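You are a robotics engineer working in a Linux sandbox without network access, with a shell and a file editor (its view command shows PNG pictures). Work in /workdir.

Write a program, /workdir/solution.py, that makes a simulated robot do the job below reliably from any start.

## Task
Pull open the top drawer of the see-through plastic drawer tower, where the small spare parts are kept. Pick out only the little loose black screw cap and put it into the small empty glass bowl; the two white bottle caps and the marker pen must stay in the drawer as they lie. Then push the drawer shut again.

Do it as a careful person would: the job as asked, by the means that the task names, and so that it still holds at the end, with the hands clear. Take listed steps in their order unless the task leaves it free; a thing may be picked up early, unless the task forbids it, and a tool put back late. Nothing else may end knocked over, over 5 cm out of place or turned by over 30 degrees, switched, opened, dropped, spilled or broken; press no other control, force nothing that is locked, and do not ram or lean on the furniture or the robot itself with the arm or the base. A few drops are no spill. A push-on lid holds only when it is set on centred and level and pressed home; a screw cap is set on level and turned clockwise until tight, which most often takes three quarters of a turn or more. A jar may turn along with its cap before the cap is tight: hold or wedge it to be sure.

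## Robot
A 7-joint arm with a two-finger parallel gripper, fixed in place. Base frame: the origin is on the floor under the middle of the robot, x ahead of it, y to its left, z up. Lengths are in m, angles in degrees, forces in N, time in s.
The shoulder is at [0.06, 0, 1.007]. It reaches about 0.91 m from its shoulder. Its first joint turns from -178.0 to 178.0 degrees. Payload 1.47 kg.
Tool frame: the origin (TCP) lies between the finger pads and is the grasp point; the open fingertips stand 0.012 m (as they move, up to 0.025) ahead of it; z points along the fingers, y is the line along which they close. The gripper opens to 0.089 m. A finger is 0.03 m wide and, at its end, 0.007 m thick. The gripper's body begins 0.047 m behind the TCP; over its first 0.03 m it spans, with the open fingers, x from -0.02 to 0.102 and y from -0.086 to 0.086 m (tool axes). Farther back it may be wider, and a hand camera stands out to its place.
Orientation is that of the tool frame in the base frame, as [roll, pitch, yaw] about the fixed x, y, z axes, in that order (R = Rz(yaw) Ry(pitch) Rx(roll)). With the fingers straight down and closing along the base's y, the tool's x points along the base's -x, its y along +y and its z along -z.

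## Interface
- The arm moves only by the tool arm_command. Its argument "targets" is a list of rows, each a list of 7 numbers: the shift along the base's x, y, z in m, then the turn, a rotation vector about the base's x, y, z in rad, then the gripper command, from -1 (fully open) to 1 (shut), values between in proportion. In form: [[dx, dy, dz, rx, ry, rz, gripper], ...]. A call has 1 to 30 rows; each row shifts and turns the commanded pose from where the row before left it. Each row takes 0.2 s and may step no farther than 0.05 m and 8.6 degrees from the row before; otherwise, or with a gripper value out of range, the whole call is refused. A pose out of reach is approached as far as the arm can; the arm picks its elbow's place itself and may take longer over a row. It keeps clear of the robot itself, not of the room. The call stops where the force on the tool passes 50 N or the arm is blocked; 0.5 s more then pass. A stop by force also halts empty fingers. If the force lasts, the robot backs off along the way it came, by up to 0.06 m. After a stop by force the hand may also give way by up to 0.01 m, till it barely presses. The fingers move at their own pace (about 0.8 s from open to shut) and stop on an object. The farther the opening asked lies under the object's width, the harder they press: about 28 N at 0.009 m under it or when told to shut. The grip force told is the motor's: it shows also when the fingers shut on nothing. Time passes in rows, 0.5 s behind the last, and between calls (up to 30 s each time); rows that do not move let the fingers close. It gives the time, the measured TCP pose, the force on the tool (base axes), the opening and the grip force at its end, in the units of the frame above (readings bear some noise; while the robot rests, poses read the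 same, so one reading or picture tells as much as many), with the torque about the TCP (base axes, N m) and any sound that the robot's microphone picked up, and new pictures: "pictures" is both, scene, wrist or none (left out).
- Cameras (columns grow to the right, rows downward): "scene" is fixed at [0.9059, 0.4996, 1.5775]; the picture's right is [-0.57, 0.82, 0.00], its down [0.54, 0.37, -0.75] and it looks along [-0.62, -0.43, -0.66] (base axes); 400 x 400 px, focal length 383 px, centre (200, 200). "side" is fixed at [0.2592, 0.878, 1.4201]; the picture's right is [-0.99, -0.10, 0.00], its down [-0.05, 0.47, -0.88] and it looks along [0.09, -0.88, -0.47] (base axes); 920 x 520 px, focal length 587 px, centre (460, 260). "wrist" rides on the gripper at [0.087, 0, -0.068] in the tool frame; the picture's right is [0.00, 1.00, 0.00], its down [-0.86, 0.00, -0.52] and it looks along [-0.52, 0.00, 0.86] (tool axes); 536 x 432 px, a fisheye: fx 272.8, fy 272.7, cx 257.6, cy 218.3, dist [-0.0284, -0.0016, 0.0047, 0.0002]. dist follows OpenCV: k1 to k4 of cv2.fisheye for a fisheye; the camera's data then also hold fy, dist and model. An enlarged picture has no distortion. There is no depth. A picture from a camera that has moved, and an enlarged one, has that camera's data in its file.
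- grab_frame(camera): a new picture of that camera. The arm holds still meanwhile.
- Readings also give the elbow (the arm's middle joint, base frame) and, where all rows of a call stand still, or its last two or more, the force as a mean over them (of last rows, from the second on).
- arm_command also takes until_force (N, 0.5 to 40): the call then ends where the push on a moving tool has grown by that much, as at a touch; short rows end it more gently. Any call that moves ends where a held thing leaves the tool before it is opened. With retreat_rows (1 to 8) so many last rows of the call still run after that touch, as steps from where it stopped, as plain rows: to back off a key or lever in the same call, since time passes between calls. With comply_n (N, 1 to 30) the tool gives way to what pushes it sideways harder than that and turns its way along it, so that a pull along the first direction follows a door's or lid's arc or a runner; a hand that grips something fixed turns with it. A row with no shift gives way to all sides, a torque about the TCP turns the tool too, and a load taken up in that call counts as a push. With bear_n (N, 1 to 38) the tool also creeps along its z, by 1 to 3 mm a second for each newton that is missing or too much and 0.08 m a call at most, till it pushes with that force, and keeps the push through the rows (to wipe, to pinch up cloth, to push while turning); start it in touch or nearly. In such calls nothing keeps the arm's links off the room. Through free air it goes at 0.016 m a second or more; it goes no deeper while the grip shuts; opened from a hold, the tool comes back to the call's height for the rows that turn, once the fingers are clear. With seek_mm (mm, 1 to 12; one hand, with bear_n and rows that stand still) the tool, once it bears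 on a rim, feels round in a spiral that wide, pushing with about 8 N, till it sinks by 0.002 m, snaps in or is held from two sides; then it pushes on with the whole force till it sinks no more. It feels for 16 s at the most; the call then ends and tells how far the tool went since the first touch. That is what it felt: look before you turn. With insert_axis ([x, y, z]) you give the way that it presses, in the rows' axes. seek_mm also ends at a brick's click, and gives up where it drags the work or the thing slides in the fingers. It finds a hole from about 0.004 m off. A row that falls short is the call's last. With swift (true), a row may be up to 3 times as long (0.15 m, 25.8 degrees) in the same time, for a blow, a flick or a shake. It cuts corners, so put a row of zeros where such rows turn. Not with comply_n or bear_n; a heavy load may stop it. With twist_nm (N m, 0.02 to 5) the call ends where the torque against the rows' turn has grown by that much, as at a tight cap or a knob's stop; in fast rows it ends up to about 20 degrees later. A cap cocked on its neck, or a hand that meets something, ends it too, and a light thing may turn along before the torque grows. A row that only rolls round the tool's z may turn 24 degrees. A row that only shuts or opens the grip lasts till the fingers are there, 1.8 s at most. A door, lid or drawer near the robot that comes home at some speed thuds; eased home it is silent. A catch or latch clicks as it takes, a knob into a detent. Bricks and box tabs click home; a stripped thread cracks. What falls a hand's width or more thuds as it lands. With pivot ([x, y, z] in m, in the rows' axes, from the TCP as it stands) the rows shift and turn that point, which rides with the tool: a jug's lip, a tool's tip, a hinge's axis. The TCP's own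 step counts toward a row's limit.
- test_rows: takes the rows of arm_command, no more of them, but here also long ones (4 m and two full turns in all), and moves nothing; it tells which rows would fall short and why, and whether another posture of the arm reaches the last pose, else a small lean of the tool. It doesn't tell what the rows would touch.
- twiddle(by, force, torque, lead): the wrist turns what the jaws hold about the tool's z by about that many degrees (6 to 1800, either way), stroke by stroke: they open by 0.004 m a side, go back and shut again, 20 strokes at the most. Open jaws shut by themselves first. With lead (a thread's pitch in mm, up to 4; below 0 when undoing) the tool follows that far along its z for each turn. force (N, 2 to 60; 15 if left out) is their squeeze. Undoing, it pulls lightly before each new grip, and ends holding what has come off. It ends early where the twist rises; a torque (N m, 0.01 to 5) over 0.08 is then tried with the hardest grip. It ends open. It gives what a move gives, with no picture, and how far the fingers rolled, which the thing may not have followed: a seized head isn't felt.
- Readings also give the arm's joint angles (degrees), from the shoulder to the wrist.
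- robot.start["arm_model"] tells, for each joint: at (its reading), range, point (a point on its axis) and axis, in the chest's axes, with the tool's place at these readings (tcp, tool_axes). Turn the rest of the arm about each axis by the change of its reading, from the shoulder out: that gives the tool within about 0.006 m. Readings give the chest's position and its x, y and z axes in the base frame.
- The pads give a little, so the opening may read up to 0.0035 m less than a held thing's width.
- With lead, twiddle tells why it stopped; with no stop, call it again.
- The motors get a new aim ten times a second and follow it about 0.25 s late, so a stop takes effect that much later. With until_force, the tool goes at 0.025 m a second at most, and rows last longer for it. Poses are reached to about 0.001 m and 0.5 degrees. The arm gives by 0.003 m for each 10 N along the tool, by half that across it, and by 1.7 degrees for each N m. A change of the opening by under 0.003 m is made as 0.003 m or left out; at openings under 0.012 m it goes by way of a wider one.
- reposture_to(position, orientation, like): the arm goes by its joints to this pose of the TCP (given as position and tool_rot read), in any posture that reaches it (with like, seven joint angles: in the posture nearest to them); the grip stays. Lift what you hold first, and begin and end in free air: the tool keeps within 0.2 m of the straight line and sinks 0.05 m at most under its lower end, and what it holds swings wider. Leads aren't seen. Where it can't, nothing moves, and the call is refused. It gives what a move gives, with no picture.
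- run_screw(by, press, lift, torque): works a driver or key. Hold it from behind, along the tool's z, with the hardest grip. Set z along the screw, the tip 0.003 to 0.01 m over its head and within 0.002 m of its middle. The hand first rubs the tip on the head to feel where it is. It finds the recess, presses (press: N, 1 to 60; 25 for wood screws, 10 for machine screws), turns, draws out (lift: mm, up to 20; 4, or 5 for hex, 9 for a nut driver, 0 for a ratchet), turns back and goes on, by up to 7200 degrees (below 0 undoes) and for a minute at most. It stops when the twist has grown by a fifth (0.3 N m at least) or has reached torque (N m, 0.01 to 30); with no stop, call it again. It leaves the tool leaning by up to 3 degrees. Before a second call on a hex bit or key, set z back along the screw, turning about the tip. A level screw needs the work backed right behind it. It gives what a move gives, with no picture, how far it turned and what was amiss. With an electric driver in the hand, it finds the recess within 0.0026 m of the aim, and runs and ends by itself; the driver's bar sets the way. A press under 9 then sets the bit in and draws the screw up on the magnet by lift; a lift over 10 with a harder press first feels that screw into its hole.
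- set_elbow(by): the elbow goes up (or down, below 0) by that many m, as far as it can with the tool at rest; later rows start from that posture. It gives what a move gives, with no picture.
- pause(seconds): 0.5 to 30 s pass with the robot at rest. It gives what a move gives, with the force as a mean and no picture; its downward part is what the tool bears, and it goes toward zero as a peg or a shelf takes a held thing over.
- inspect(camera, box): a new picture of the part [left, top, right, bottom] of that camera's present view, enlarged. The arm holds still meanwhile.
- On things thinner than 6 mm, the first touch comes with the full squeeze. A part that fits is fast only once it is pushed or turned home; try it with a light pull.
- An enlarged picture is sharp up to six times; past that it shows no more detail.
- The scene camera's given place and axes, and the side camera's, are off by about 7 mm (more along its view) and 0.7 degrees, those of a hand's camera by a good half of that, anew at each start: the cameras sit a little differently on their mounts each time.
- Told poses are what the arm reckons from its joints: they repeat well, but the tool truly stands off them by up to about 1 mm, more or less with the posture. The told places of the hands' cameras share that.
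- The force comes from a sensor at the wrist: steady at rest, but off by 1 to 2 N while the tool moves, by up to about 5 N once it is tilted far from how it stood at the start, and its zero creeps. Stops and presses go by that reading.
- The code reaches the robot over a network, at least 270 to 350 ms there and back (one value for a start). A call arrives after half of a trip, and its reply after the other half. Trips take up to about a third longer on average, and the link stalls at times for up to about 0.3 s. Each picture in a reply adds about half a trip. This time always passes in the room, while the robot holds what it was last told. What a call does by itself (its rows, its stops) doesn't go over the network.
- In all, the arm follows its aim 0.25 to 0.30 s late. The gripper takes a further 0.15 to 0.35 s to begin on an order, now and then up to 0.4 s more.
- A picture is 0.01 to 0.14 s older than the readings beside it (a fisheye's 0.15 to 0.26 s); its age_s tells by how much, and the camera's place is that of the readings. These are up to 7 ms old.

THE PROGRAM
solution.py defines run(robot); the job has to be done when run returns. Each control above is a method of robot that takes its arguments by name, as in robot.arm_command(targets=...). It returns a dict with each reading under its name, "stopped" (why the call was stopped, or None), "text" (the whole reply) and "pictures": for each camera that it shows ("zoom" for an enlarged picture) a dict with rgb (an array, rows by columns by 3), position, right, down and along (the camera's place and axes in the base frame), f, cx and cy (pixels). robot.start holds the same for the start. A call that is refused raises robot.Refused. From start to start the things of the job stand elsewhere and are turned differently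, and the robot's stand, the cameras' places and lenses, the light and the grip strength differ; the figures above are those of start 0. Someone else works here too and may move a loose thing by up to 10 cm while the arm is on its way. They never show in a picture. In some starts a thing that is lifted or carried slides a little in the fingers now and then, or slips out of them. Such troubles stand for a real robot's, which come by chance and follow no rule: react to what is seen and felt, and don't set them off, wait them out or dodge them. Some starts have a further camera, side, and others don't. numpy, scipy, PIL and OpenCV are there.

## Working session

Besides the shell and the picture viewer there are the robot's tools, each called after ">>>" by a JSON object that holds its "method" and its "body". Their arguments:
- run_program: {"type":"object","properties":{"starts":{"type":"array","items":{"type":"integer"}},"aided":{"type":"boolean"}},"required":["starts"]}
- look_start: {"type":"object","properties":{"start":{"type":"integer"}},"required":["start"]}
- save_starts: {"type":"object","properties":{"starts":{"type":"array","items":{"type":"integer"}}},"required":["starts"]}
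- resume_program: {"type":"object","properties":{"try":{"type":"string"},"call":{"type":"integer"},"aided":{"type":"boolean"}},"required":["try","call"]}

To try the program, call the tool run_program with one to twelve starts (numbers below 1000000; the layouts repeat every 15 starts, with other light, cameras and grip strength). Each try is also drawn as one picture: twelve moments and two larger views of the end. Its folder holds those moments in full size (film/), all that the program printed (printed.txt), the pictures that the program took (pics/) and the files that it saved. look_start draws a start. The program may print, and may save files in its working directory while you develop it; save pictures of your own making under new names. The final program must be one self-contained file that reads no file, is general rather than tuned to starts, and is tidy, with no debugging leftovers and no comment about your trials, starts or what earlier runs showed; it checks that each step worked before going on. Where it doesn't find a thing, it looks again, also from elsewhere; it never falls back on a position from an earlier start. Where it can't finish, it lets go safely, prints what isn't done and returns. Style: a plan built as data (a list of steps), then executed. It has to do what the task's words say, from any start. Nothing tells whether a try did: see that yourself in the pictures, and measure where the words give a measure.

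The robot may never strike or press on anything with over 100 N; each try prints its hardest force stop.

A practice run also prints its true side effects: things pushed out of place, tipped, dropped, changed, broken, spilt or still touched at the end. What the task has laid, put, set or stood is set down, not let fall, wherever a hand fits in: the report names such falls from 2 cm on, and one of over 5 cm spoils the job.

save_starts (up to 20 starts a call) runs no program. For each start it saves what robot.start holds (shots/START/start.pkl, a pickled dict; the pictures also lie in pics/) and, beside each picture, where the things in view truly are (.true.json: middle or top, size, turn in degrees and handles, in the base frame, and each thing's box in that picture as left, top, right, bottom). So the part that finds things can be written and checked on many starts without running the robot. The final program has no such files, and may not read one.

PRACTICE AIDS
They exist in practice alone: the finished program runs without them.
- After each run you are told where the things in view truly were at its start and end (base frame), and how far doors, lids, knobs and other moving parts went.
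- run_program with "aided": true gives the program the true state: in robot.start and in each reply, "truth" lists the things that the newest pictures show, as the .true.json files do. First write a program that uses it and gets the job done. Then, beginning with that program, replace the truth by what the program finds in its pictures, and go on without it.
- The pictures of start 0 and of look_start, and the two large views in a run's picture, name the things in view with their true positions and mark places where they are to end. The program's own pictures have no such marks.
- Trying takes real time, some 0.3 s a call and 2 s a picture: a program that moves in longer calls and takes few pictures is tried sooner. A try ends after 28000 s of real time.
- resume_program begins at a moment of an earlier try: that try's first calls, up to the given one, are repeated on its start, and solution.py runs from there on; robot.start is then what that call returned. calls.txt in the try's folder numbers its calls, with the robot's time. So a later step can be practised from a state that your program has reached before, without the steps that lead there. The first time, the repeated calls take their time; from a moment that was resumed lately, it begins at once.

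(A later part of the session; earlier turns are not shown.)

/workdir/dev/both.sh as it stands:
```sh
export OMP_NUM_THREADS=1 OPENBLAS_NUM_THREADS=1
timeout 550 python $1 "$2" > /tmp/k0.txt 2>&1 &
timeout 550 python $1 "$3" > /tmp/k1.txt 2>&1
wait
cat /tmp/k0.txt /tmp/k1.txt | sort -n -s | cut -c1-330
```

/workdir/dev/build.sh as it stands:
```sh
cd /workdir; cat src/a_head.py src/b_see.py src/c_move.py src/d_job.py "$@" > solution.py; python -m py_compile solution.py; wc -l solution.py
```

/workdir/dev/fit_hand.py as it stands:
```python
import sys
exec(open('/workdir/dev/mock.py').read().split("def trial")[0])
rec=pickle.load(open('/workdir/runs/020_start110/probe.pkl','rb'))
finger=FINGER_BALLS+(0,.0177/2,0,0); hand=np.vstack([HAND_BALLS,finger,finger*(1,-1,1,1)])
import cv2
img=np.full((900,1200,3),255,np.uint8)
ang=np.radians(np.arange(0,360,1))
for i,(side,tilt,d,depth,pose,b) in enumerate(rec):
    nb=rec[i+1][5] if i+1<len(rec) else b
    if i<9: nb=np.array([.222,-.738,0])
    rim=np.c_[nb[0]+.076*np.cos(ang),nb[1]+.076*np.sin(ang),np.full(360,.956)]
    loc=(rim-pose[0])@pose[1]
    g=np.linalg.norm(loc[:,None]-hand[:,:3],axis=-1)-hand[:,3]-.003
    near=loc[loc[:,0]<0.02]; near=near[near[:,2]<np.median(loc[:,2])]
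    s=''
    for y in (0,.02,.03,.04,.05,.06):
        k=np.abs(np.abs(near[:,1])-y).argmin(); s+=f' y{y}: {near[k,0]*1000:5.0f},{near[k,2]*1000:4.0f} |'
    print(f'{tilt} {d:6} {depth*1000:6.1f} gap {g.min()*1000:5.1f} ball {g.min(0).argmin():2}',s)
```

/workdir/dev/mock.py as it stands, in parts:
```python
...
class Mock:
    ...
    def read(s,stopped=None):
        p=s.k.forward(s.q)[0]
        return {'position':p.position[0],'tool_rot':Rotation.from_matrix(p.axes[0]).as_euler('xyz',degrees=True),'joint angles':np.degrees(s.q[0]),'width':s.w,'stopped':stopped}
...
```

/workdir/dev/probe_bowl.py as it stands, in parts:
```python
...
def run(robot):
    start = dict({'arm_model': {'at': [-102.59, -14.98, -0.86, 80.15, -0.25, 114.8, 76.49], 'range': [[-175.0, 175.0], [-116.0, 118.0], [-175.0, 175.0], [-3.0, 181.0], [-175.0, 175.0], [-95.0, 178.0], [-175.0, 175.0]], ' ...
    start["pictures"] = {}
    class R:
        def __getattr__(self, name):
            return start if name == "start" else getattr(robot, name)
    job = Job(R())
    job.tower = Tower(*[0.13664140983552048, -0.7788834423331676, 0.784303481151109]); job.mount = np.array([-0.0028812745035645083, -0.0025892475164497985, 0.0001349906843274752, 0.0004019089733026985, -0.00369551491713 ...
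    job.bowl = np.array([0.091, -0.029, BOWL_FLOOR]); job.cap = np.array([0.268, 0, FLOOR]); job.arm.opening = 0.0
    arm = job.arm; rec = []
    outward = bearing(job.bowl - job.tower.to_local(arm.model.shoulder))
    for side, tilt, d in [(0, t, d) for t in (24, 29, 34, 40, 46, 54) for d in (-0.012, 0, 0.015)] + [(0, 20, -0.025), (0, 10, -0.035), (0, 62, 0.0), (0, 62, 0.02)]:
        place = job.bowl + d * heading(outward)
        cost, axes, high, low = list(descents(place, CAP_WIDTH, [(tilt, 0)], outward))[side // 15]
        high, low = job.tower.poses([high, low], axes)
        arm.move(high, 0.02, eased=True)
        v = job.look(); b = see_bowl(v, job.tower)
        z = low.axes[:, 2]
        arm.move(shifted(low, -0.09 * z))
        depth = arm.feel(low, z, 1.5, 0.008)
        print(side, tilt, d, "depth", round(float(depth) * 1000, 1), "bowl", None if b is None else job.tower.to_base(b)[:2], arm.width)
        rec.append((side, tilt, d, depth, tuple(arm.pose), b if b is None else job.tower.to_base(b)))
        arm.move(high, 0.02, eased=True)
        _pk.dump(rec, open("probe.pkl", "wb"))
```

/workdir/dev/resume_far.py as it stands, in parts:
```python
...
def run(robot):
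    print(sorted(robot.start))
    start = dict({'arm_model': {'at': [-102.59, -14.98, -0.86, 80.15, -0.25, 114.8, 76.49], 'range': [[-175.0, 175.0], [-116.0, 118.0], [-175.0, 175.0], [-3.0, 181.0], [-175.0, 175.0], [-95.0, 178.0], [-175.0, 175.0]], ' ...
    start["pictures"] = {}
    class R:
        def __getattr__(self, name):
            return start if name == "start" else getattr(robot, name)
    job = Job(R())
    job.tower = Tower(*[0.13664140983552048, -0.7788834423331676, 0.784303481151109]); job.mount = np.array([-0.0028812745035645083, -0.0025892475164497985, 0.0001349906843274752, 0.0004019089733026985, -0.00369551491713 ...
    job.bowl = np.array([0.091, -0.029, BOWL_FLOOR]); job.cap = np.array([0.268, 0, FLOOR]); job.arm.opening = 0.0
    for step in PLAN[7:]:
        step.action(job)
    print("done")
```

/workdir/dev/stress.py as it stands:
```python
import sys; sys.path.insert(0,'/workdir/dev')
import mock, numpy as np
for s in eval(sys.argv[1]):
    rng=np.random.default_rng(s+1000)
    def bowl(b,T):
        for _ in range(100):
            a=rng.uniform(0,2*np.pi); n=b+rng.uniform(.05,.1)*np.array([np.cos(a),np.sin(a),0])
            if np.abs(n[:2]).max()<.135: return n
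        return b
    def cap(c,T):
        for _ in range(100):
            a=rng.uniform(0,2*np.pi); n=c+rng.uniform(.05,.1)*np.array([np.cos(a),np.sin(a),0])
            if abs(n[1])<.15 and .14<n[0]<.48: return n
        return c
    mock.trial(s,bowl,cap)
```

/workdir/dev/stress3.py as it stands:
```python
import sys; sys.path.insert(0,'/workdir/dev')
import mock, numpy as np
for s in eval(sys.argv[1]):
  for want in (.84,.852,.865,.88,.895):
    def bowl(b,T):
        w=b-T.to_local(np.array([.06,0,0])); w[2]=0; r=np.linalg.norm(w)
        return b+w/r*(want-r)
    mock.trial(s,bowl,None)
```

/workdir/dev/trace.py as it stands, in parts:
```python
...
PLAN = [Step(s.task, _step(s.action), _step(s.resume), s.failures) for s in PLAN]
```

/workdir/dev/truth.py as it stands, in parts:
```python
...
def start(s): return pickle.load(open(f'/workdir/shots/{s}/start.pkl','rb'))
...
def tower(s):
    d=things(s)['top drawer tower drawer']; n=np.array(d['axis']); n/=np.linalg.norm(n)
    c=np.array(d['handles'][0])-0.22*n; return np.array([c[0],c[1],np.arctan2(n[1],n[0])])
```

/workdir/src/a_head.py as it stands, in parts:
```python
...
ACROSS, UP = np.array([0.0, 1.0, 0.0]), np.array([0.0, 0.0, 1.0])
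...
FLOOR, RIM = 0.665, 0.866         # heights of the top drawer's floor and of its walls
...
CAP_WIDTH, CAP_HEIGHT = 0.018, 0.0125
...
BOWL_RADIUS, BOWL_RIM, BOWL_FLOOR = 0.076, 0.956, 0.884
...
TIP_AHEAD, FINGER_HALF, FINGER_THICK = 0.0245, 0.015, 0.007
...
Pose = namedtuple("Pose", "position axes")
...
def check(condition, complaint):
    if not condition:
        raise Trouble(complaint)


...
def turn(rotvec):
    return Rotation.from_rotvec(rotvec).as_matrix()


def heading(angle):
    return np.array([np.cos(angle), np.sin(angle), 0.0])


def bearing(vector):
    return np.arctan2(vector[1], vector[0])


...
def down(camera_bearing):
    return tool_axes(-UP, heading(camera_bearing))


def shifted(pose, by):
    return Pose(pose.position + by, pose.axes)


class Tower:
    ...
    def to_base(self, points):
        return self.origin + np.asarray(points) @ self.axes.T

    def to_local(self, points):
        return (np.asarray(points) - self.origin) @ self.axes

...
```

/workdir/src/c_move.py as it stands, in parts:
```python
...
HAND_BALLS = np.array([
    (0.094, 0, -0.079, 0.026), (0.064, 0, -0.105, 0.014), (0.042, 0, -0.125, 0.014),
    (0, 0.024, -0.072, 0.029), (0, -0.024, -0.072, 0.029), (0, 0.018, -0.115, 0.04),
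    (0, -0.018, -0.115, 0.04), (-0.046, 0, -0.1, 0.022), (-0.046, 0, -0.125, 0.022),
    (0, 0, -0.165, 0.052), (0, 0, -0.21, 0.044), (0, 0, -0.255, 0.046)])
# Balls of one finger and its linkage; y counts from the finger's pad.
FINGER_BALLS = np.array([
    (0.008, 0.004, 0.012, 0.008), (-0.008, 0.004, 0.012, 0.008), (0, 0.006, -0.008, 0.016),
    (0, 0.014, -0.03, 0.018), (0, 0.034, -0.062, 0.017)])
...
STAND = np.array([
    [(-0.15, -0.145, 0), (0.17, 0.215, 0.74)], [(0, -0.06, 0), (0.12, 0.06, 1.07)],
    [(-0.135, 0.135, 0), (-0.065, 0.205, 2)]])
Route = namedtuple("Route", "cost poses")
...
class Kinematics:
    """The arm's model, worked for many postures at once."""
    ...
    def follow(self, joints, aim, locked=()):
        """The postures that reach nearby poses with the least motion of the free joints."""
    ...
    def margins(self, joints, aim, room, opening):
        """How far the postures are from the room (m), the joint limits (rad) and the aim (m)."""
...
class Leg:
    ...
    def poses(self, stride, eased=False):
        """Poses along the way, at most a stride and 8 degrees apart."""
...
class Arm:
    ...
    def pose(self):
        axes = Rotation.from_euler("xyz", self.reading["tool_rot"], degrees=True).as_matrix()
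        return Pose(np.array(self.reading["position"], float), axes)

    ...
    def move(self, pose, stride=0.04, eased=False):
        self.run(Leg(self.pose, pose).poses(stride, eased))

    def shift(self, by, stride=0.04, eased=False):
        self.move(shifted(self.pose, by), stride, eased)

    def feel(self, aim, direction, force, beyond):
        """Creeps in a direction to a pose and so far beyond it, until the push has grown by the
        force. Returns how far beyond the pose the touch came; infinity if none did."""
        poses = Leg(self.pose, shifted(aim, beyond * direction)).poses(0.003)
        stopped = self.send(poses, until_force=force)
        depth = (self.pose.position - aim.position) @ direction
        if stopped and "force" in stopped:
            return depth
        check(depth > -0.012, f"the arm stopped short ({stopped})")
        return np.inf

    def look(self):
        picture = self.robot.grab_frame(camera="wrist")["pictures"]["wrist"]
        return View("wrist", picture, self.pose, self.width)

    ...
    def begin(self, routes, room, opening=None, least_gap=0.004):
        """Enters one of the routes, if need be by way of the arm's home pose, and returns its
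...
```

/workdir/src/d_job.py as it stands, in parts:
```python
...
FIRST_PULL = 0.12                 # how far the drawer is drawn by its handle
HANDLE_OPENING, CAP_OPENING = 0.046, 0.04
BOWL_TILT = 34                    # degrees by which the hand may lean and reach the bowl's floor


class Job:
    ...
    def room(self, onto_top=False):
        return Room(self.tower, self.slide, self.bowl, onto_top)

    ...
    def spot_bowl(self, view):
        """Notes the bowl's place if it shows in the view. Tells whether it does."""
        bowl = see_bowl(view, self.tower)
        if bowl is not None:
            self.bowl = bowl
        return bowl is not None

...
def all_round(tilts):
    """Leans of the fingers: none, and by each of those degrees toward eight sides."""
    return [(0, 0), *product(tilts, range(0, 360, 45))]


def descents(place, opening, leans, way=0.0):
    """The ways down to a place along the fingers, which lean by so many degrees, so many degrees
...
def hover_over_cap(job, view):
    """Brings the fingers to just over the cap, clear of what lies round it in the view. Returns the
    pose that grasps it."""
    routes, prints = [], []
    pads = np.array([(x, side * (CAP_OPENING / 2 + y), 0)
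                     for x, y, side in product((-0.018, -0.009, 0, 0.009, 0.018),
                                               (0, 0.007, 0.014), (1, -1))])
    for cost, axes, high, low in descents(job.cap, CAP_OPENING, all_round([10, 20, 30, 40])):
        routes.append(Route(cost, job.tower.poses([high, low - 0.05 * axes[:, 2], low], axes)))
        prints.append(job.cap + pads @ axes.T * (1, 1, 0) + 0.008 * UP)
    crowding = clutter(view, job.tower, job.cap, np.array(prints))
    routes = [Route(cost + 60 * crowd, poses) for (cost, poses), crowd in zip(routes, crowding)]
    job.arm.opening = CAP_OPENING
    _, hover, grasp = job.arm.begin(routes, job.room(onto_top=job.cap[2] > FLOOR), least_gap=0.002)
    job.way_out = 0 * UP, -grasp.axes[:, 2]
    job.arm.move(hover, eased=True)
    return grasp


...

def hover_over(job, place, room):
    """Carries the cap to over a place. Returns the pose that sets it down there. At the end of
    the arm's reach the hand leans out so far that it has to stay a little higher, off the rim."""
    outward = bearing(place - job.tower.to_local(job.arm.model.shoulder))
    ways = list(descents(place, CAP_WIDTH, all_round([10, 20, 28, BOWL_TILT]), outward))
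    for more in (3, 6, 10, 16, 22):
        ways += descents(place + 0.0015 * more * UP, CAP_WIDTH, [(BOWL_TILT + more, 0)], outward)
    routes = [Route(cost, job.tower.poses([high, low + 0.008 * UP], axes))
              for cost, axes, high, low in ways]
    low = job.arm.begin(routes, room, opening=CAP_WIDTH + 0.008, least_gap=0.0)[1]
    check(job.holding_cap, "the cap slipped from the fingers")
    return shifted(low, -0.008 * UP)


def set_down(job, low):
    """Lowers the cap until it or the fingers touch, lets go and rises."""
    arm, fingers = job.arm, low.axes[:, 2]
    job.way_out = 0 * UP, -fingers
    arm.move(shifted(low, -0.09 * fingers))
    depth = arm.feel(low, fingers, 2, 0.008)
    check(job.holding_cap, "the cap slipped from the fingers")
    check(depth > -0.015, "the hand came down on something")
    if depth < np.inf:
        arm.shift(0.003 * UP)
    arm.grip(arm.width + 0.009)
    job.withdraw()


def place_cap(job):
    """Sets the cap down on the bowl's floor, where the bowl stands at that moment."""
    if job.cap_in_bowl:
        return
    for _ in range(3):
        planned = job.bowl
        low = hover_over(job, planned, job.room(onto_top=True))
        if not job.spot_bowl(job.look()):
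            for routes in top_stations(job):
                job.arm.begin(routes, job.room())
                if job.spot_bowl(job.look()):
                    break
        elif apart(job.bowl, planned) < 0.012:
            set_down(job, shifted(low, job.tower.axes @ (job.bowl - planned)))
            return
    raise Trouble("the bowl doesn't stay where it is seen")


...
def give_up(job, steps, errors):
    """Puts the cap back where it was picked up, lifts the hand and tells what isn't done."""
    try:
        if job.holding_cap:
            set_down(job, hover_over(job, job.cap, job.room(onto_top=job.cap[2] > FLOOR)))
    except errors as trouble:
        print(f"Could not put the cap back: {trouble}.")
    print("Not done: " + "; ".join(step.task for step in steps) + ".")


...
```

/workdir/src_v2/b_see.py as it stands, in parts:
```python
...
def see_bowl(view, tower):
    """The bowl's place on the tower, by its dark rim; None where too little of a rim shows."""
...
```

```bash
cd /workdir; python - <<'E'
p='src/c_move.py'; s=open(p).read()
s=s.replace("""    (0, 0, -0.165, 0.052), (0, 0, -0.21, 0.044), (0, 0, -0.255, 0.046)])""","""    (0, 0, -0.165, 0.052), (0, 0, -0.21, 0.044), (0, 0, -0.255, 0.046),
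    *product((-0.012, 0.012), (-0.038, 0.038), [-0.057], [0.013])])""")
open(p,'w').write(s)
E
python dev/fit_hand.py 2>&1 | cut -c1-40 | head -12
cat > dev/reach2.py <<'E'
import sys
exec(open('/workdir/dev/mock.py').read().split("def trial")[0])
k=Kinematics(truth.start(5))
w=(k.points[5]-k.tcp)@k.tool; ax,off=-w[2],np.hypot(*w[:2])
STAND[:]+=5
finger=FINGER_BALLS+(0,.013,0,0); hand=np.vstack([HAND_BALLS,finger,finger*(1,-1,1,1)])
def gap(p,axes):
    c=p+hand[:,:3]@axes.T
    return (np.hypot(np.hypot(c[:,0],c[:,1])-BOWL_RADIUS,c[:,2]-BOWL_RIM)-.003-hand[:,3]).min()
for d in (.03,.025,.02,.015,.01,.005,0,-.01,-.02,-.03):
  ground=max(BOWL_FLOOR,BOWL_RIM-np.sqrt(.073**2-d*d))
  row=[]
  for h in (0,.006,.012,.018,.024,.03,.036):
    best=(0,0)
    for tilt in range(0,80,1):
        axes=turn(-np.radians(tilt)*ACROSS)@down(0)
        over=np.abs(axes[2,:2])@(FINGER_HALF,CAP_WIDTH/2+FINGER_THICK)
        tips=np.array([d,0,ground+h])+np.r_[FINGER_HALF*axes[2,0]*axes[:2,0],over]
        low=tips-TIP_AHEAD*axes[:,2]
        g=min(gap(low-s*axes[:,2],axes) for s in np.arange(.004,.13,.004))
        if g<0.001: continue
        t=np.radians(tilt); wx=low[0]-ax*np.sin(t)-off*np.cos(t); wz=low[2]+ax*np.cos(t)-off*np.sin(t)
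        r=np.sqrt((k.span*.9955)**2-(wz-1.007)**2)-wx
        best=max(best,(round(r,3),tilt))
    row.append(f'{best[0]:.3f}/{best[1]}')
  print(f'{d:6}',round(ground,3),*row)
E
python dev/reach2.py
```

```text
24 -0.012  -14.8 gap   2.3 ball 12  y0: 
24      0   -0.7 gap   4.9 ball 12  y0: 
24  0.015   -1.4 gap   5.5 ball  7  y0: 
29 -0.012  -19.8 gap   1.8 ball 12  y0: 
29      0  -13.5 gap  -0.1 ball 12  y0: 
29  0.015   -1.5 gap  -0.9 ball  7  y0: 
34 -0.012  -87.9 gap   4.7 ball 17  y0: 
34      0  -22.1 gap  -0.4 ball 12  y0: 
34  0.015   -2.3 gap  -3.6 ball  7  y0: 
40 -0.012  -90.8 gap   4.8 ball 22  y0: 
40      0  -91.4 gap   4.0 ball 17  y0: 
40  0.015  -31.6 gap   0.3 ball 19  y0: 
  0.03 0.889 0.812/32 0.822/35 0.835/39 0.844/42 0.854/46 0.864/50 0.872/54
 0.025 0.887 0.886/79 0.824/34 0.837/38 0.849/42 0.862/47 0.876/53 0.887/60
  0.02 0.886 0.892/78 0.826/33 0.842/38 0.860/44 0.877/51 0.885/55 0.890/58
 0.015 0.885 0.899/76 0.834/34 0.862/43 0.867/45 0.877/49 0.884/52 0.891/56
  0.01 0.884 0.904/75 0.902/79 0.859/40 0.867/43 0.875/46 0.884/50 0.893/54
 0.005 0.884 0.910/74 0.909/77 0.854/37 0.863/40 0.874/44 0.887/49 0.896/53
     0 0.884 0.915/74 0.915/76 0.914/78 0.862/38 0.876/43 0.889/48 0.901/53
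 -0.01 0.884 0.926/72 0.927/72 0.927/74 0.927/76 0.884/42 0.899/48 0.908/52
 -0.02 0.886 0.936/73 0.937/73 0.938/72 0.937/76 0.877/37 0.893/42 0.906/47
 -0.03 0.889 0.947/72 0.948/71 0.948/74 0.947/77 0.865/31 0.886/37 0.911/45
```

```bash
cd /workdir; python - <<'E'
p='src/d_job.py'; s=open(p).read()
s=s.replace('''BOWL_TILT = 34                    # degrees by which the hand may lean and reach the bowl's floor
''','')
old=s[s.index('def hover_over(job'):s.index('    depth = arm.feel(low, fingers, 2, 0.008)')]
new='''def hover_over(job, place, room):
    """Carries the cap to over a place. Returns the pose that sets it down there. At the end of the
    arm's reach the hand leans out, and keeps off the bowl's rim by going farther and less deep."""
    outward = bearing(place - job.tower.to_local(job.arm.model.shoulder))
    ways = list(descents(place, CAP_WIDTH, all_round([10, 17, 23]), outward))
    for tilt in (29, 33, 37, 41, 45, 49, 54):
        farther = 0.012 * heading(outward) + 0.0014 * (tilt - 29) * UP
        ways += descents(place + farther, CAP_WIDTH, [(tilt, 0)], outward)
    routes = [Route(cost, job.tower.poses([high, low - 0.004 * axes[:, 2]], axes))
              for cost, axes, high, low in ways]
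    low = job.arm.begin(routes, room, opening=CAP_WIDTH + 0.008, least_gap=0.0)[1]
    check(job.holding_cap, "the cap slipped from the fingers")
    return shifted(low, 0.004 * low.axes[:, 2])


def set_down(job, low):
    """Lowers the cap until it or the fingers touch, lets go and rises."""
    arm, fingers = job.arm, low.axes[:, 2]
    job.way_out = 0 * UP, -fingers
    arm.move(shifted(low, -0.11 * fingers))
'''
s=s.replace(old,new)
open(p,'w').write(s)
E
awk 'length>100{print FILENAME": "FNR": "length}' src/*; sed -i 's/for want in (.84,.852,.865,.88,.895)/for want in (.80,.815,.83,.84,.85,.86,.87,.88,.89)/' dev/stress3.py;  bash dev/both.sh dev/stress3.py "[5,4]" "[8,1]" | cut -c1-200
```

```text
1 ok  10s rows 323 [-0.069 -0.113] r=0.80 [0.363 0.   ] u u u g90 u u u g0 r23 
1 ok  11s rows 325 [-0.08  -0.123] r=0.81 [0.363 0.   ] u u u g90 u u u g0 r33 u 
1 ok  11s rows 326 [-0.092 -0.132] r=0.83 [0.363 0.   ] u u u g90 u u u g0 r37 u 
1 ok  11s rows 327 [-0.099 -0.139] r=0.84 [0.363 0.   ] u u u g90 u u u g0 r37 u 
1 ok  9s rows 327 [-0.107 -0.145] r=0.85 [0.363 0.   ] u u u g90 u u u g0 r41 u u 
1 ok  9s rows 328 [-0.115 -0.152] r=0.86 [0.363 0.   ] u u u g90 u u u g0 r41 u u 
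1 ok  9s rows 329 [-0.122 -0.158] r=0.87 [0.363 0.   ] u u u g90 u u u g0 r45 u u 
1 ok  9s rows 329 [-0.13  -0.165] r=0.88 [0.363 0.   ] u u u g90 u u u g0 r49 u u 
1 ok  9s rows 337 [-0.138 -0.171] r=0.89 [0.363 0.   ] u u u g90 u u u g0 r54 
4 ok  10s rows 322 [-0.085 -0.112] r=0.80 [0.25 0.  ] u u g90 u u u u g10 r23 
4 ok  10s rows 323 [-0.098 -0.121] r=0.82 [0.25 0.  ] u u g90 u u u u g10 r33 
4 ok  10s rows 329 [-0.11  -0.129] r=0.83 [0.25 0.  ] u u g90 u u u u g10 r37 
4 ok  11s rows 329 [-0.118 -0.135] r=0.84 [0.25 0.  ] u u g90 u u u u g10 r37 
4 ok  9s rows 330 [-0.126 -0.141] r=0.85 [0.25 0.  ] u u g90 u u u u g10 r41 
4 ok  9s rows 330 [-0.134 -0.147] r=0.86 [0.25 0.  ] u u g90 u u u u g10 r41 
4 ok  9s rows 331 [-0.142 -0.153] r=0.87 [0.25 0.  ] u u g90 u u u u g10 r45 u 
4 ok  9s rows 332 [-0.15  -0.159] r=0.88 [0.25 0.  ] u u g90 u u u u g10 r49 u u 
4 ok  9s rows 332 [-0.158 -0.165] r=0.89 [0.25 0.  ] u u g90 u u u u g10 r54 u u 
5 ok  9s rows 300 [ 0.067 -0.066] r=0.80 [ 0.268 -0.   ] g90 u g10 r23 
5 ok  10s rows 300 [ 0.059 -0.079] r=0.82 [ 0.268 -0.   ] g90 u g10 r33 
5 ok  11s rows 300 [ 0.05  -0.092] r=0.83 [ 0.268 -0.   ] g90 u g10 r37 
5 ok  11s rows 302 [ 0.045 -0.1  ] r=0.84 [ 0.268 -0.   ] g90 u g10 r37 
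5 ok  11s rows 302 [ 0.04  -0.109] r=0.85 [ 0.268 -0.   ] g90 u g10 r41 
5 ok  11s rows 302 [ 0.034 -0.117] r=0.86 [ 0.268 -0.   ] g90 u g10 r41 
5 ok  11s rows 304 [ 0.029 -0.125] r=0.87 [ 0.268 -0.   ] g90 u g10 r45 
5 ok  11s rows 304 [ 0.024 -0.134] r=0.88 [ 0.268 -0.   ] g90 u g10 r49 
5 ok  11s rows 304 [ 0.018 -0.142] r=0.89 [ 0.268 -0.   ] g90 u g10 r54 u 
8 ok  10s rows 345 [-0.066 -0.096] r=0.80 [0.278 0.   ] u u g90 u u u u g10 r23 
8 ok  10s rows 346 [-0.078 -0.104] r=0.82 [0.278 0.   ] u u g90 u u u u g10 r33 
8 ok  11s rows 347 [-0.091 -0.113] r=0.83 [0.278 0.   ] u u g90 u u u u g10 r37 
8 ok  11s rows 353 [-0.099 -0.118] r=0.84 [0.278 0.   ] u u g90 u u u u g10 r37 
8 ok  11s rows 354 [-0.107 -0.124] r=0.85 [0.278 0.   ] u u g90 u u u u g10 r41 
8 ok  11s rows 354 [-0.116 -0.129] r=0.86 [0.278 0.   ] u u g90 u u u u g10 r41 
8 ok  11s rows 355 [-0.124 -0.134] r=0.87 [0.278 0.   ] u u g90 u u u u g10 r45 
8 ok  11s rows 356 [-0.133 -0.14 ] r=0.88 [0.278 0.   ] u u g90 u u u u g10 r49 u 
8 ok  11s rows 357 [-0.141 -0.145] r=0.89 [0.278 0.   ] u u g90 u u u u g10 r54 u u 
```

```bash
cd /workdir; python - <<'E'
s=open('dev/resume_far.py').read()
s=s[:s.index('    for step in PLAN[7:]')]
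s+='''    arm = job.arm
    outward = bearing(job.bowl - job.tower.to_local(arm.model.shoulder))
    for side, tilt in [(0, 23), (1, 23), (0, 29), (0, 33), (0, 37), (0, 41), (0, 45), (0, 49), (0, 54), (1, 41)]:
        job.spot_bowl(job.look())
        place = job.bowl + (tilt > 25) * (0.012 * heading(outward) + 0.0014 * (tilt - 29) * UP)
        cost, axes, high, low = list(descents(place, CAP_WIDTH, [(tilt, 0)], outward))[side]
        high, low = job.tower.poses([high, low], axes)
        arm.move(high, 0.02, eased=True)
        v = job.look(); b = see_bowl(v, job.tower)
        z = low.axes[:, 2]
        low = shifted(low, job.tower.axes @ (b - job.bowl))
        arm.move(shifted(low, -0.11 * z))
        depth = arm.feel(low, z, 2, 0.008)
        cap = arm.pose.position + 0.0205 * arm.pose.axes[:, 2]
        print(side, tilt, "depth", round(float(depth) * 1000, 1), "bowl", job.tower.to_base(b)[:2], "fall", round((cap[2] - 0.891) * 1000), arm.reading["stopped"] is not None)
        arm.shift(-0.11 * z, 0.03, eased=True)
'''
s=s.replace("    print(sorted(robot.start))\n","")
open('dev/probe_bowl.py','w').write(s)
E
bash dev/build.sh dev/trace.py dev/probe_bowl.py
```

```text
1218 solution.py
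```

>>> {"method": "resume_program", "body": {"try": "runs/018_start110", "call": 46, "aided": false}}

```text
start 110: the program ran to its end; ended at 259 s after 70 calls; force stops 0; side effects: rose scent/cap is still touched; picture: runs/021_start110/film.png
truly, at the start (base frame, m): top drawer tower drawer middle [0.145, -0.774, 0.729], slid to 0.0 (shut 0.0, open 0.304); small glass bowl middle [0.222, -0.738, 0.92], turned -98.0 degrees
truly, at the end (base frame, m): top drawer tower drawer middle [0.36, -0.559, 0.729], slid to 0.3042 (shut 0.0, open 0.304); vial cap middle [0.213, -0.695, 0.996], turned -55.0 degrees; small glass bowl middle [0.223, -0.74, 0.92], turned -99.0 degrees; yellow dye lid middle [0.39, -0.629, 0.682], turned to -0.0 degrees (shut 0.0, open 165.0); marker pen middle [0.242, -0.508, 0.674], turned 45.0 degrees; red dye lid middle [0.411, -0.565, 0.682], turned to -0.0 degrees (shut 0.0, open 165.0); bottle cap middle [0.411, -0.565, 0.672], turned 45.0 degrees
truly, parts that move: top drawer tower drawer slides from 0 (shut) to 304 (open) mm: 0 at the start, 0 to 304.2 on the way, 304.2 at the end; yellow dye lid turns from 0 (shut) to 165 (open) degrees: -0 at the start, -0 to -0 on the way, -0 at the end; red dye lid turns from 0 (shut) to 165 (open) degrees: -0 at the start, -0 to -0 on the way, -0 at the end; second drawer tower drawer slides from 0 (shut) to 304 (open) mm: 0 at the start, 0 to 0 on the way, 0 at the end
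0 23 depth -2.0 bowl [ 0.2201 -0.7351] fall 4 True
1 23 depth -15.1 bowl [ 0.2201 -0.738 ] fall 18 True
0 29 depth -1.5 bowl [ 0.2201 -0.7351] fall 5 True
0 33 depth 3.8 bowl [ 0.2215 -0.7365] fall 7 True
0 37 depth inf bowl [ 0.2215 -0.7394] fall 13 False
0 41 depth inf bowl [ 0.2215 -0.7394] fall 18 False
0 45 depth inf bowl [ 0.2215 -0.7394] fall 23 False
0 49 depth inf bowl [ 0.2215 -0.7394] fall 31 False
0 54 depth inf bowl [ 0.2215 -0.7394] fall 38 False
1 41 depth inf bowl [ 0.2201 -0.7408] fall 20 False
```

```bash
cd /workdir; python - <<'E'
p='src/d_job.py'; s=open(p).read()
old=s[s.index('def hover_over(job'):s.index('    low = job.arm.begin(routes, room, opening=CAP_WIDTH')]
new='''def descents_into_bowl(job):
    """At the end of the arm's reach the hand leans far out. It then keeps off the bowl's rim by
    going a little past the middle and less deep."""
    outward = bearing(job.bowl - job.tower.to_local(job.arm.model.shoulder))
    yield from descents(job.bowl, CAP_WIDTH, all_round([10, 20]), outward)
    for tilt in (29, 33, 37, 41, 45, 49, 54):
        place = job.bowl + 0.012 * heading(outward) + 0.0014 * (tilt - 29) * UP
        yield from descents(place, CAP_WIDTH, [(tilt, 0)], outward)


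def carry_to(job, ways_down, room):
    """Carries the cap to the head of the best way down. Returns the pose at its foot."""
    routes = [Route(cost, job.tower.poses([high, low - 0.004 * axes[:, 2]], axes))
              for cost, axes, high, low in ways_down]
'''
s=s.replace(old,new)
s=s.replace("low = hover_over(job, planned, job.room(onto_top=True))","low = carry_to(job, descents_into_bowl(job), job.room(onto_top=True))")
s=s.replace("""            set_down(job, hover_over(job, job.cap, job.room(onto_top=job.cap[2] > FLOOR)))
""","""            ways_down = descents(job.cap, CAP_WIDTH, all_round(CAP_TILTS))
            set_down(job, carry_to(job, ways_down, job.room(onto_top=job.cap[2] > FLOOR)))
""")
s=s.replace("all_round([10, 20, 30, 40])","all_round(CAP_TILTS)")
s=s.replace('''HANDLE_OPENING, CAP_OPENING = 0.046, 0.04
''','''HANDLE_OPENING, CAP_OPENING = 0.046, 0.04
CAP_TILTS = (10, 20, 30, 40)      # degrees by which the fingers may lean to get at the cap
''')
s=s.replace("depth = arm.feel(low, fingers, 2, 0.008)","depth = arm.feel(low, fingers, 2, 0.016)")
open(p,'w').write(s)
E
sed -i '/print(sorted(robot.start))/d' dev/resume_far.py; bash dev/build.sh dev/trace.py dev/resume_far.py;  awk 'length>100{print FILENAME": "FNR": "length}' src/*
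```

```text
1211 solution.py
```

>>> {"method": "resume_program", "body": {"try": "runs/017_start110", "call": 44, "aided": false}}

```text
start 110: the program ran to its end; ended at 160 s after 28 calls; force stops 0; side effects: none; picture: runs/022_start110/film.png
truly, at the start (base frame, m): top drawer tower drawer middle [0.145, -0.774, 0.729], slid to 0.0 (shut 0.0, open 0.304); small glass bowl middle [0.222, -0.738, 0.92], turned -98.0 degrees
truly, at the end (base frame, m): top drawer tower drawer middle [0.145, -0.774, 0.729], slid to -0.0 (shut 0.0, open 0.304); vial cap middle [0.21, -0.841, 0.891], turned 81.0 degrees; small glass bowl middle [0.208, -0.838, 0.92], turned -98.0 degrees
truly, parts that move: top drawer tower drawer slides from 0 (shut) to 304 (open) mm: 0 at the start, 0 to 304.2 on the way, -0 at the end; red dye lid turns from 0 (shut) to 165 (open) degrees: -0 at the start, -0 to -0 on the way, -0 at the end; yellow dye lid turns from 0 (shut) to 165 (open) degrees: -0 at the start, -0 to -0 on the way, -0 at the end; second drawer tower drawer slides from 0 (shut) to 304 (open) mm: 0 at the start, 0 to 0 on the way, 0 at the end
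done
```

```bash
cd /workdir; d=$(ls -d runs/*_start110 | tail -1); echo $d; cut -c1-420 $d/log.txt | head -30
```

```text
runs/022_start110
place_cap
    untwist 95.1 [-55.4, 30.4, -3.0, 69.8, -8.4, 77.8, -101.5]
    t=102.7 rows=19  p=[0.213, -0.6972, 1.0111] F=[0.2, -0.1, -0.5] w=0.017 q=[-63.3, 35.8, -22.1, 68.7, 15.8, 58.2, -8.0]  
  BEGIN 576 fingers [ 0.0734 -0.334  -0.9397] camera [ 0.2017 -0.9178  0.342 ]
  BOWL True [ 0.008 -0.09   0.884] [ 0.2059 -0.8369  0.884 ]
    untwist 102.7 [-63.3, 35.8, -22.1, 68.7, 15.8, 58.2, -8.0]
    t=108.8 rows=7  p=[0.1946, -0.7707, 1.0097] F=[0.2, 0.2, -0.6] w=0.0177 q=[-65.8, 38.5, -19.7, 75.8, 22.1, 27.3, -12.6]  
  BEGIN 576 fingers [ 0.1126 -0.6463 -0.7547] camera [ 0.1296 -0.7435  0.6561]
  BOWL True [ 0.008 -0.092  0.884] [ 0.2073 -0.8384  0.884 ]
    t=110.6 rows=1  p=[0.1961, -0.7709, 1.0129] F=[0.2, 0.1, -0.1] w=0.0177 q=[-65.7, 38.5, -19.8, 75.2, 21.9, 27.8, -12.2]  
    t=120.7 rows=43 {'until_force': 2} p=[0.2084, -0.8467, 0.9246] F=[0.3, -0.3, -0.3] w=0.0177 q=[-73.7, 67.5, -17.4, 38.2, 21.8, 35.0, -7.6] stopped in row 12: the force on the tool changed by as much as was asked; the commanded pose now lies on the row's line, as far along as the tool got 
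  FEEL 2 6.7
    t=121.8 rows=1  p=[0.2076, -0.8462, 0.9274] F=[0.2, -0.1, -0.4] w=0.0177 q=[-73.7, 67.0, -17.4, 38.6, 21.8, 35.0, -7.7]  
    t=123.3 rows=1  p=[0.2076, -0.8463, 0.9275] F=[0.3, -0.2, -0.5] w=0.0267 q=[-73.7, 67.0, -17.4, 38.6, 21.8, 35.0, -7.7]  
    t=124.3 rows=1  p=[0.2076, -0.8463, 0.9275] F=[0.1, -0.2, -0.3] w=0.0267 q=[-73.7, 67.0, -17.4, 38.6, 21.8, 35.0, -7.7]  
    t=126.6 rows=7  p=[0.1955, -0.7752, 1.0101] F=[0.4, 0.0, -0.1] w=0.0267 q=[-66.4, 39.6, -19.3, 73.8, 21.8, 28.0, -12.2]  
see_cap_in_bowl
    t=128.4 rows=1  p=[0.1951, -0.7762, 1.0099] F=[0.2, -0.1, -0.2] w=0.0887 q=[-66.5, 39.8, -19.3, 73.6, 21.8, 28.2, -12.2]  
  BOWL True [ 0.008 -0.092  0.884] [ 0.2073 -0.8384  0.884 ]
  CAP True [ 0.0082 -0.0944  0.884 ] [ 0.2091 -0.8399  0.884 ] marker None
shut_drawer
    untwist 128.4 [-66.5, 39.8, -19.3, 73.6, 21.8, 28.2, -12.2]
    t=138.1 rows=33  p=[0.543, -0.3777, 1.0103] F=[-0.3, 0.1, -0.3] w=0.0 q=[-2.2, 22.8, -30.3, 91.1, -25.6, 62.1, -3.7]  
  BEGIN 18 fingers [-0.1491 -0.5539 -0.8192] camera [ 0.9656 -0.2599 -0.    ]
    t=140.5 rows=8  p=[0.5433, -0.3778, 0.8649] F=[-0.2, 0.2, -0.3] w=0.0 q=[-3.7, 32.7, -29.4, 101.2, -27.1, 44.3, 5.4]  
    t=143.3 rows=9 {'until_force': 2} p=[0.5272, -0.3943, 0.8653] F=[0.4, 0.7, -0.3] w=0.0 q=[-5.0, 31.8, -30.3, 103.1, -27.8, 42.4, 4.6] stopped in row 9: the force on the tool changed by as much as was asked; the commanded pose now lies on the row's line, as far along as the tool got 
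  FEEL 2 2.5
    t=147.8 rows=18  p=[0.3266, -0.5955, 0.8646] F=[2.2, 1.4, -0.3] w=0.0 q=[-34.9, 32.1, -30.7, 106.8, -25.0, 21.6, -21.8]  
    t=150.7 rows=13 {'until_force': 6} p=[0.3115, -0.6091, 0.8645] F=[1.6, 2.2, 0.1] w=0.0 q=[-37.7, 32.8, -29.8, 105.6, -23.9, 21.1, -24.2] stopped in row 10: the force on the tool changed by as much as was asked; the commanded pose now lies on the row's line, as far along as the tool got 
  FEEL 6 2.9
```

```bash
cd /workdir; python - <<'E'
s=open('dev/resume_far.py').read()
s=s[:s.index('    for step in PLAN[7:]')]
s+='''    arm = job.arm
    job.bowl = np.array([0.008, -0.092, BOWL_FLOOR])
    outward = bearing(job.bowl - job.tower.to_local(arm.model.shoulder))
    for tilt, d, h in [(41, 0.03, 0.045), (37, 0.022, 0.04)]:
        place = job.bowl + d * heading(outward) + h * UP
        cost, axes, high, low = list(descents(place, CAP_WIDTH, [(tilt, 0)], outward))[0]
        high, low = job.tower.poses([high, low], axes)
        z = low.axes[:, 2]
        arm.move(shifted(low, -0.11 * z), 0.02, eased=True)
        g = arm.model.margins(arm.model.follow(arm.model.follow(arm.model.follow(arm.joints, Pose(low.position[None] - 0.05 * z, low.axes[None])), Pose(low.position[None] - 0.02 * z, low.axes[None])), Pose(low.position[None], low.axes[None])), low, job.room(True), 0.02)
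        try:
            depth = arm.feel(low, z, 2, 0.025)
        except Trouble as t:
            depth = str(t)
        print(tilt, g, "depth", depth, (arm.pose.position - low.position) @ low.axes, arm.pose.axes[:, 2], z, arm.reading["stopped"], arm.reading["joint angles"])
        arm.shift(0.003 * UP)
        arm.shift(-0.11 * z, 0.03, eased=True)
        print(arm.reading["joint angles"], arm.reading["stopped"])
'''
open('dev/probe_bowl2.py','w').write(s)
E
bash dev/build.sh dev/trace.py dev/probe_bowl2.py
```

```text
1226 solution.py
```

>>> {"method": "resume_program", "body": {"try": "runs/017_start110", "call": 47, "aided": false}}

```text
start 110: the program ran to its end; ended at 132 s after 10 calls; force stops 0; side effects: rose scent/cap is still touched; picture: runs/023_start110/film.png
truly, at the start (base frame, m): top drawer tower drawer middle [0.145, -0.774, 0.729], slid to 0.0 (shut 0.0, open 0.304); small glass bowl middle [0.222, -0.738, 0.92], turned -98.0 degrees
truly, at the end (base frame, m): top drawer tower drawer middle [0.36, -0.559, 0.729], slid to 0.3042 (shut 0.0, open 0.304); vial cap middle [0.199, -0.786, 1.042], turned -80.0 degrees; small glass bowl middle [0.209, -0.837, 0.92], turned -98.0 degrees; yellow dye lid middle [0.39, -0.629, 0.682], turned to -0.0 degrees (shut 0.0, open 165.0)
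truly, parts that move: top drawer tower drawer slides from 0 (shut) to 304 (open) mm: 0 at the start, 0 to 304.2 on the way, 304.2 at the end; red dye lid turns from 0 (shut) to 165 (open) degrees: -0 at the start, -0 to -0 on the way, -0 at the end; yellow dye lid turns from 0 (shut) to 165 (open) degrees: -0 at the start, -0 to -0 on the way, -0 at the end
41 (array([0.0258]), array([-0.144]), array([0.0114])) depth the arm stopped short (None) [-0.0008 -0.0009 -0.0191] [ 0.1108 -0.6453 -0.7559] [ 0.1135 -0.6462 -0.7547] None [-77.1, 73.5, -17.3, 18.7, 18.7, 47.7, -3.4]
[-66.1, 38.5, -21.1, 67.9, 20.2, 35.3, -10.3] None
37 (array([-0.0301]), array([0.0907]), array([0.1105])) depth the arm stopped short (None) [-0.0052 -0.0001 -0.0211] [ 0.1044 -0.5941 -0.7976] [ 0.1041 -0.5927 -0.7986] None [-77.9, 69.6, -9.7, 24.1, 10.6, 49.5, -2.3]
[-73.5, 38.3, -10.3, 64.4, 9.3, 40.8, -4.3] None
```

```bash
cd /workdir; sed -i 's/check(depth > -0.012, f"the arm stopped short ({stopped})")/check(depth > -0.012, f"the arm ended {-depth:.3f} m short of its aim ({stopped})")/' src/c_move.py; bash dev/build.sh; bash dev/both.sh dev/stress.py "range(0,90,2)" "range(1,90,2)" > /tmp/after.txt 2>&1; grep -c ' ok ' /tmp/after.txt; grep -v ' ok ' /tmp/after.txt | cut -c1-260 | head -20; wc -l /tmp/after.txt; grep -o ' r[0-9][0-9]*' /tmp/after.txt | sort | uniq -c;  grep -o ' g[0-9][0-9]*' /tmp/after.txt | sort | uniq -c
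```

```text
1153 solution.py
55
Traceback (most recent call last):
  File "/workdir/dev/stress.py", line 15, in <module>
    mock.trial(s,bowl,cap)
    ~~~~~~~~~~^^^^^^^^^^^^
  File "/workdir/dev/mock.py", line 31, in trial
    T=Tower(*truth.tower(s)); st=truth.start(s); st['pictures']={}
             ~~~~~~~~~~~^^^
  File "/workdir/dev/truth.py", line 9, in tower
    d=things(s)['top drawer tower drawer']; n=np.array(d['axis']); n/=np.linalg.norm(n)
      ~~~~~~~~~^^^^^^^^^^^^^^^^^^^^^^^^^^^
KeyError: 'top drawer tower drawer'
Traceback (most recent call last):
  File "/workdir/dev/stress.py", line 15, in <module>
    mock.trial(s,bowl,cap)
    ~~~~~~~~~~^^^^^^^^^^^^
  File "/workdir/dev/mock.py", line 31, in trial
    T=Tower(*truth.tower(s)); st=truth.start(s); st['pictures']={}
             ~~~~~~~~~~~^^^
  File "/workdir/dev/truth.py", line 9, in tower
    d=things(s)['top drawer tower drawer']; n=np.array(d['axis']); n/=np.linalg.norm(n)
77 /tmp/after.txt
     28  r0
     17  r10
      9  r20
      1  r29
     28  g0
     14  g10
      5  g20
      5  g30
      3  g40
     55  g90
```

```bash
cd /workdir; bash dev/build.sh; md5sum solution.py; awk 'length>100{print FILENAME": "FNR": "length}' solution.py; grep -c "_pk\|log.txt" solution.py
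```

```text
1153 solution.py
6cfdd208f73af45feef561a1dff434af  solution.py
0
```

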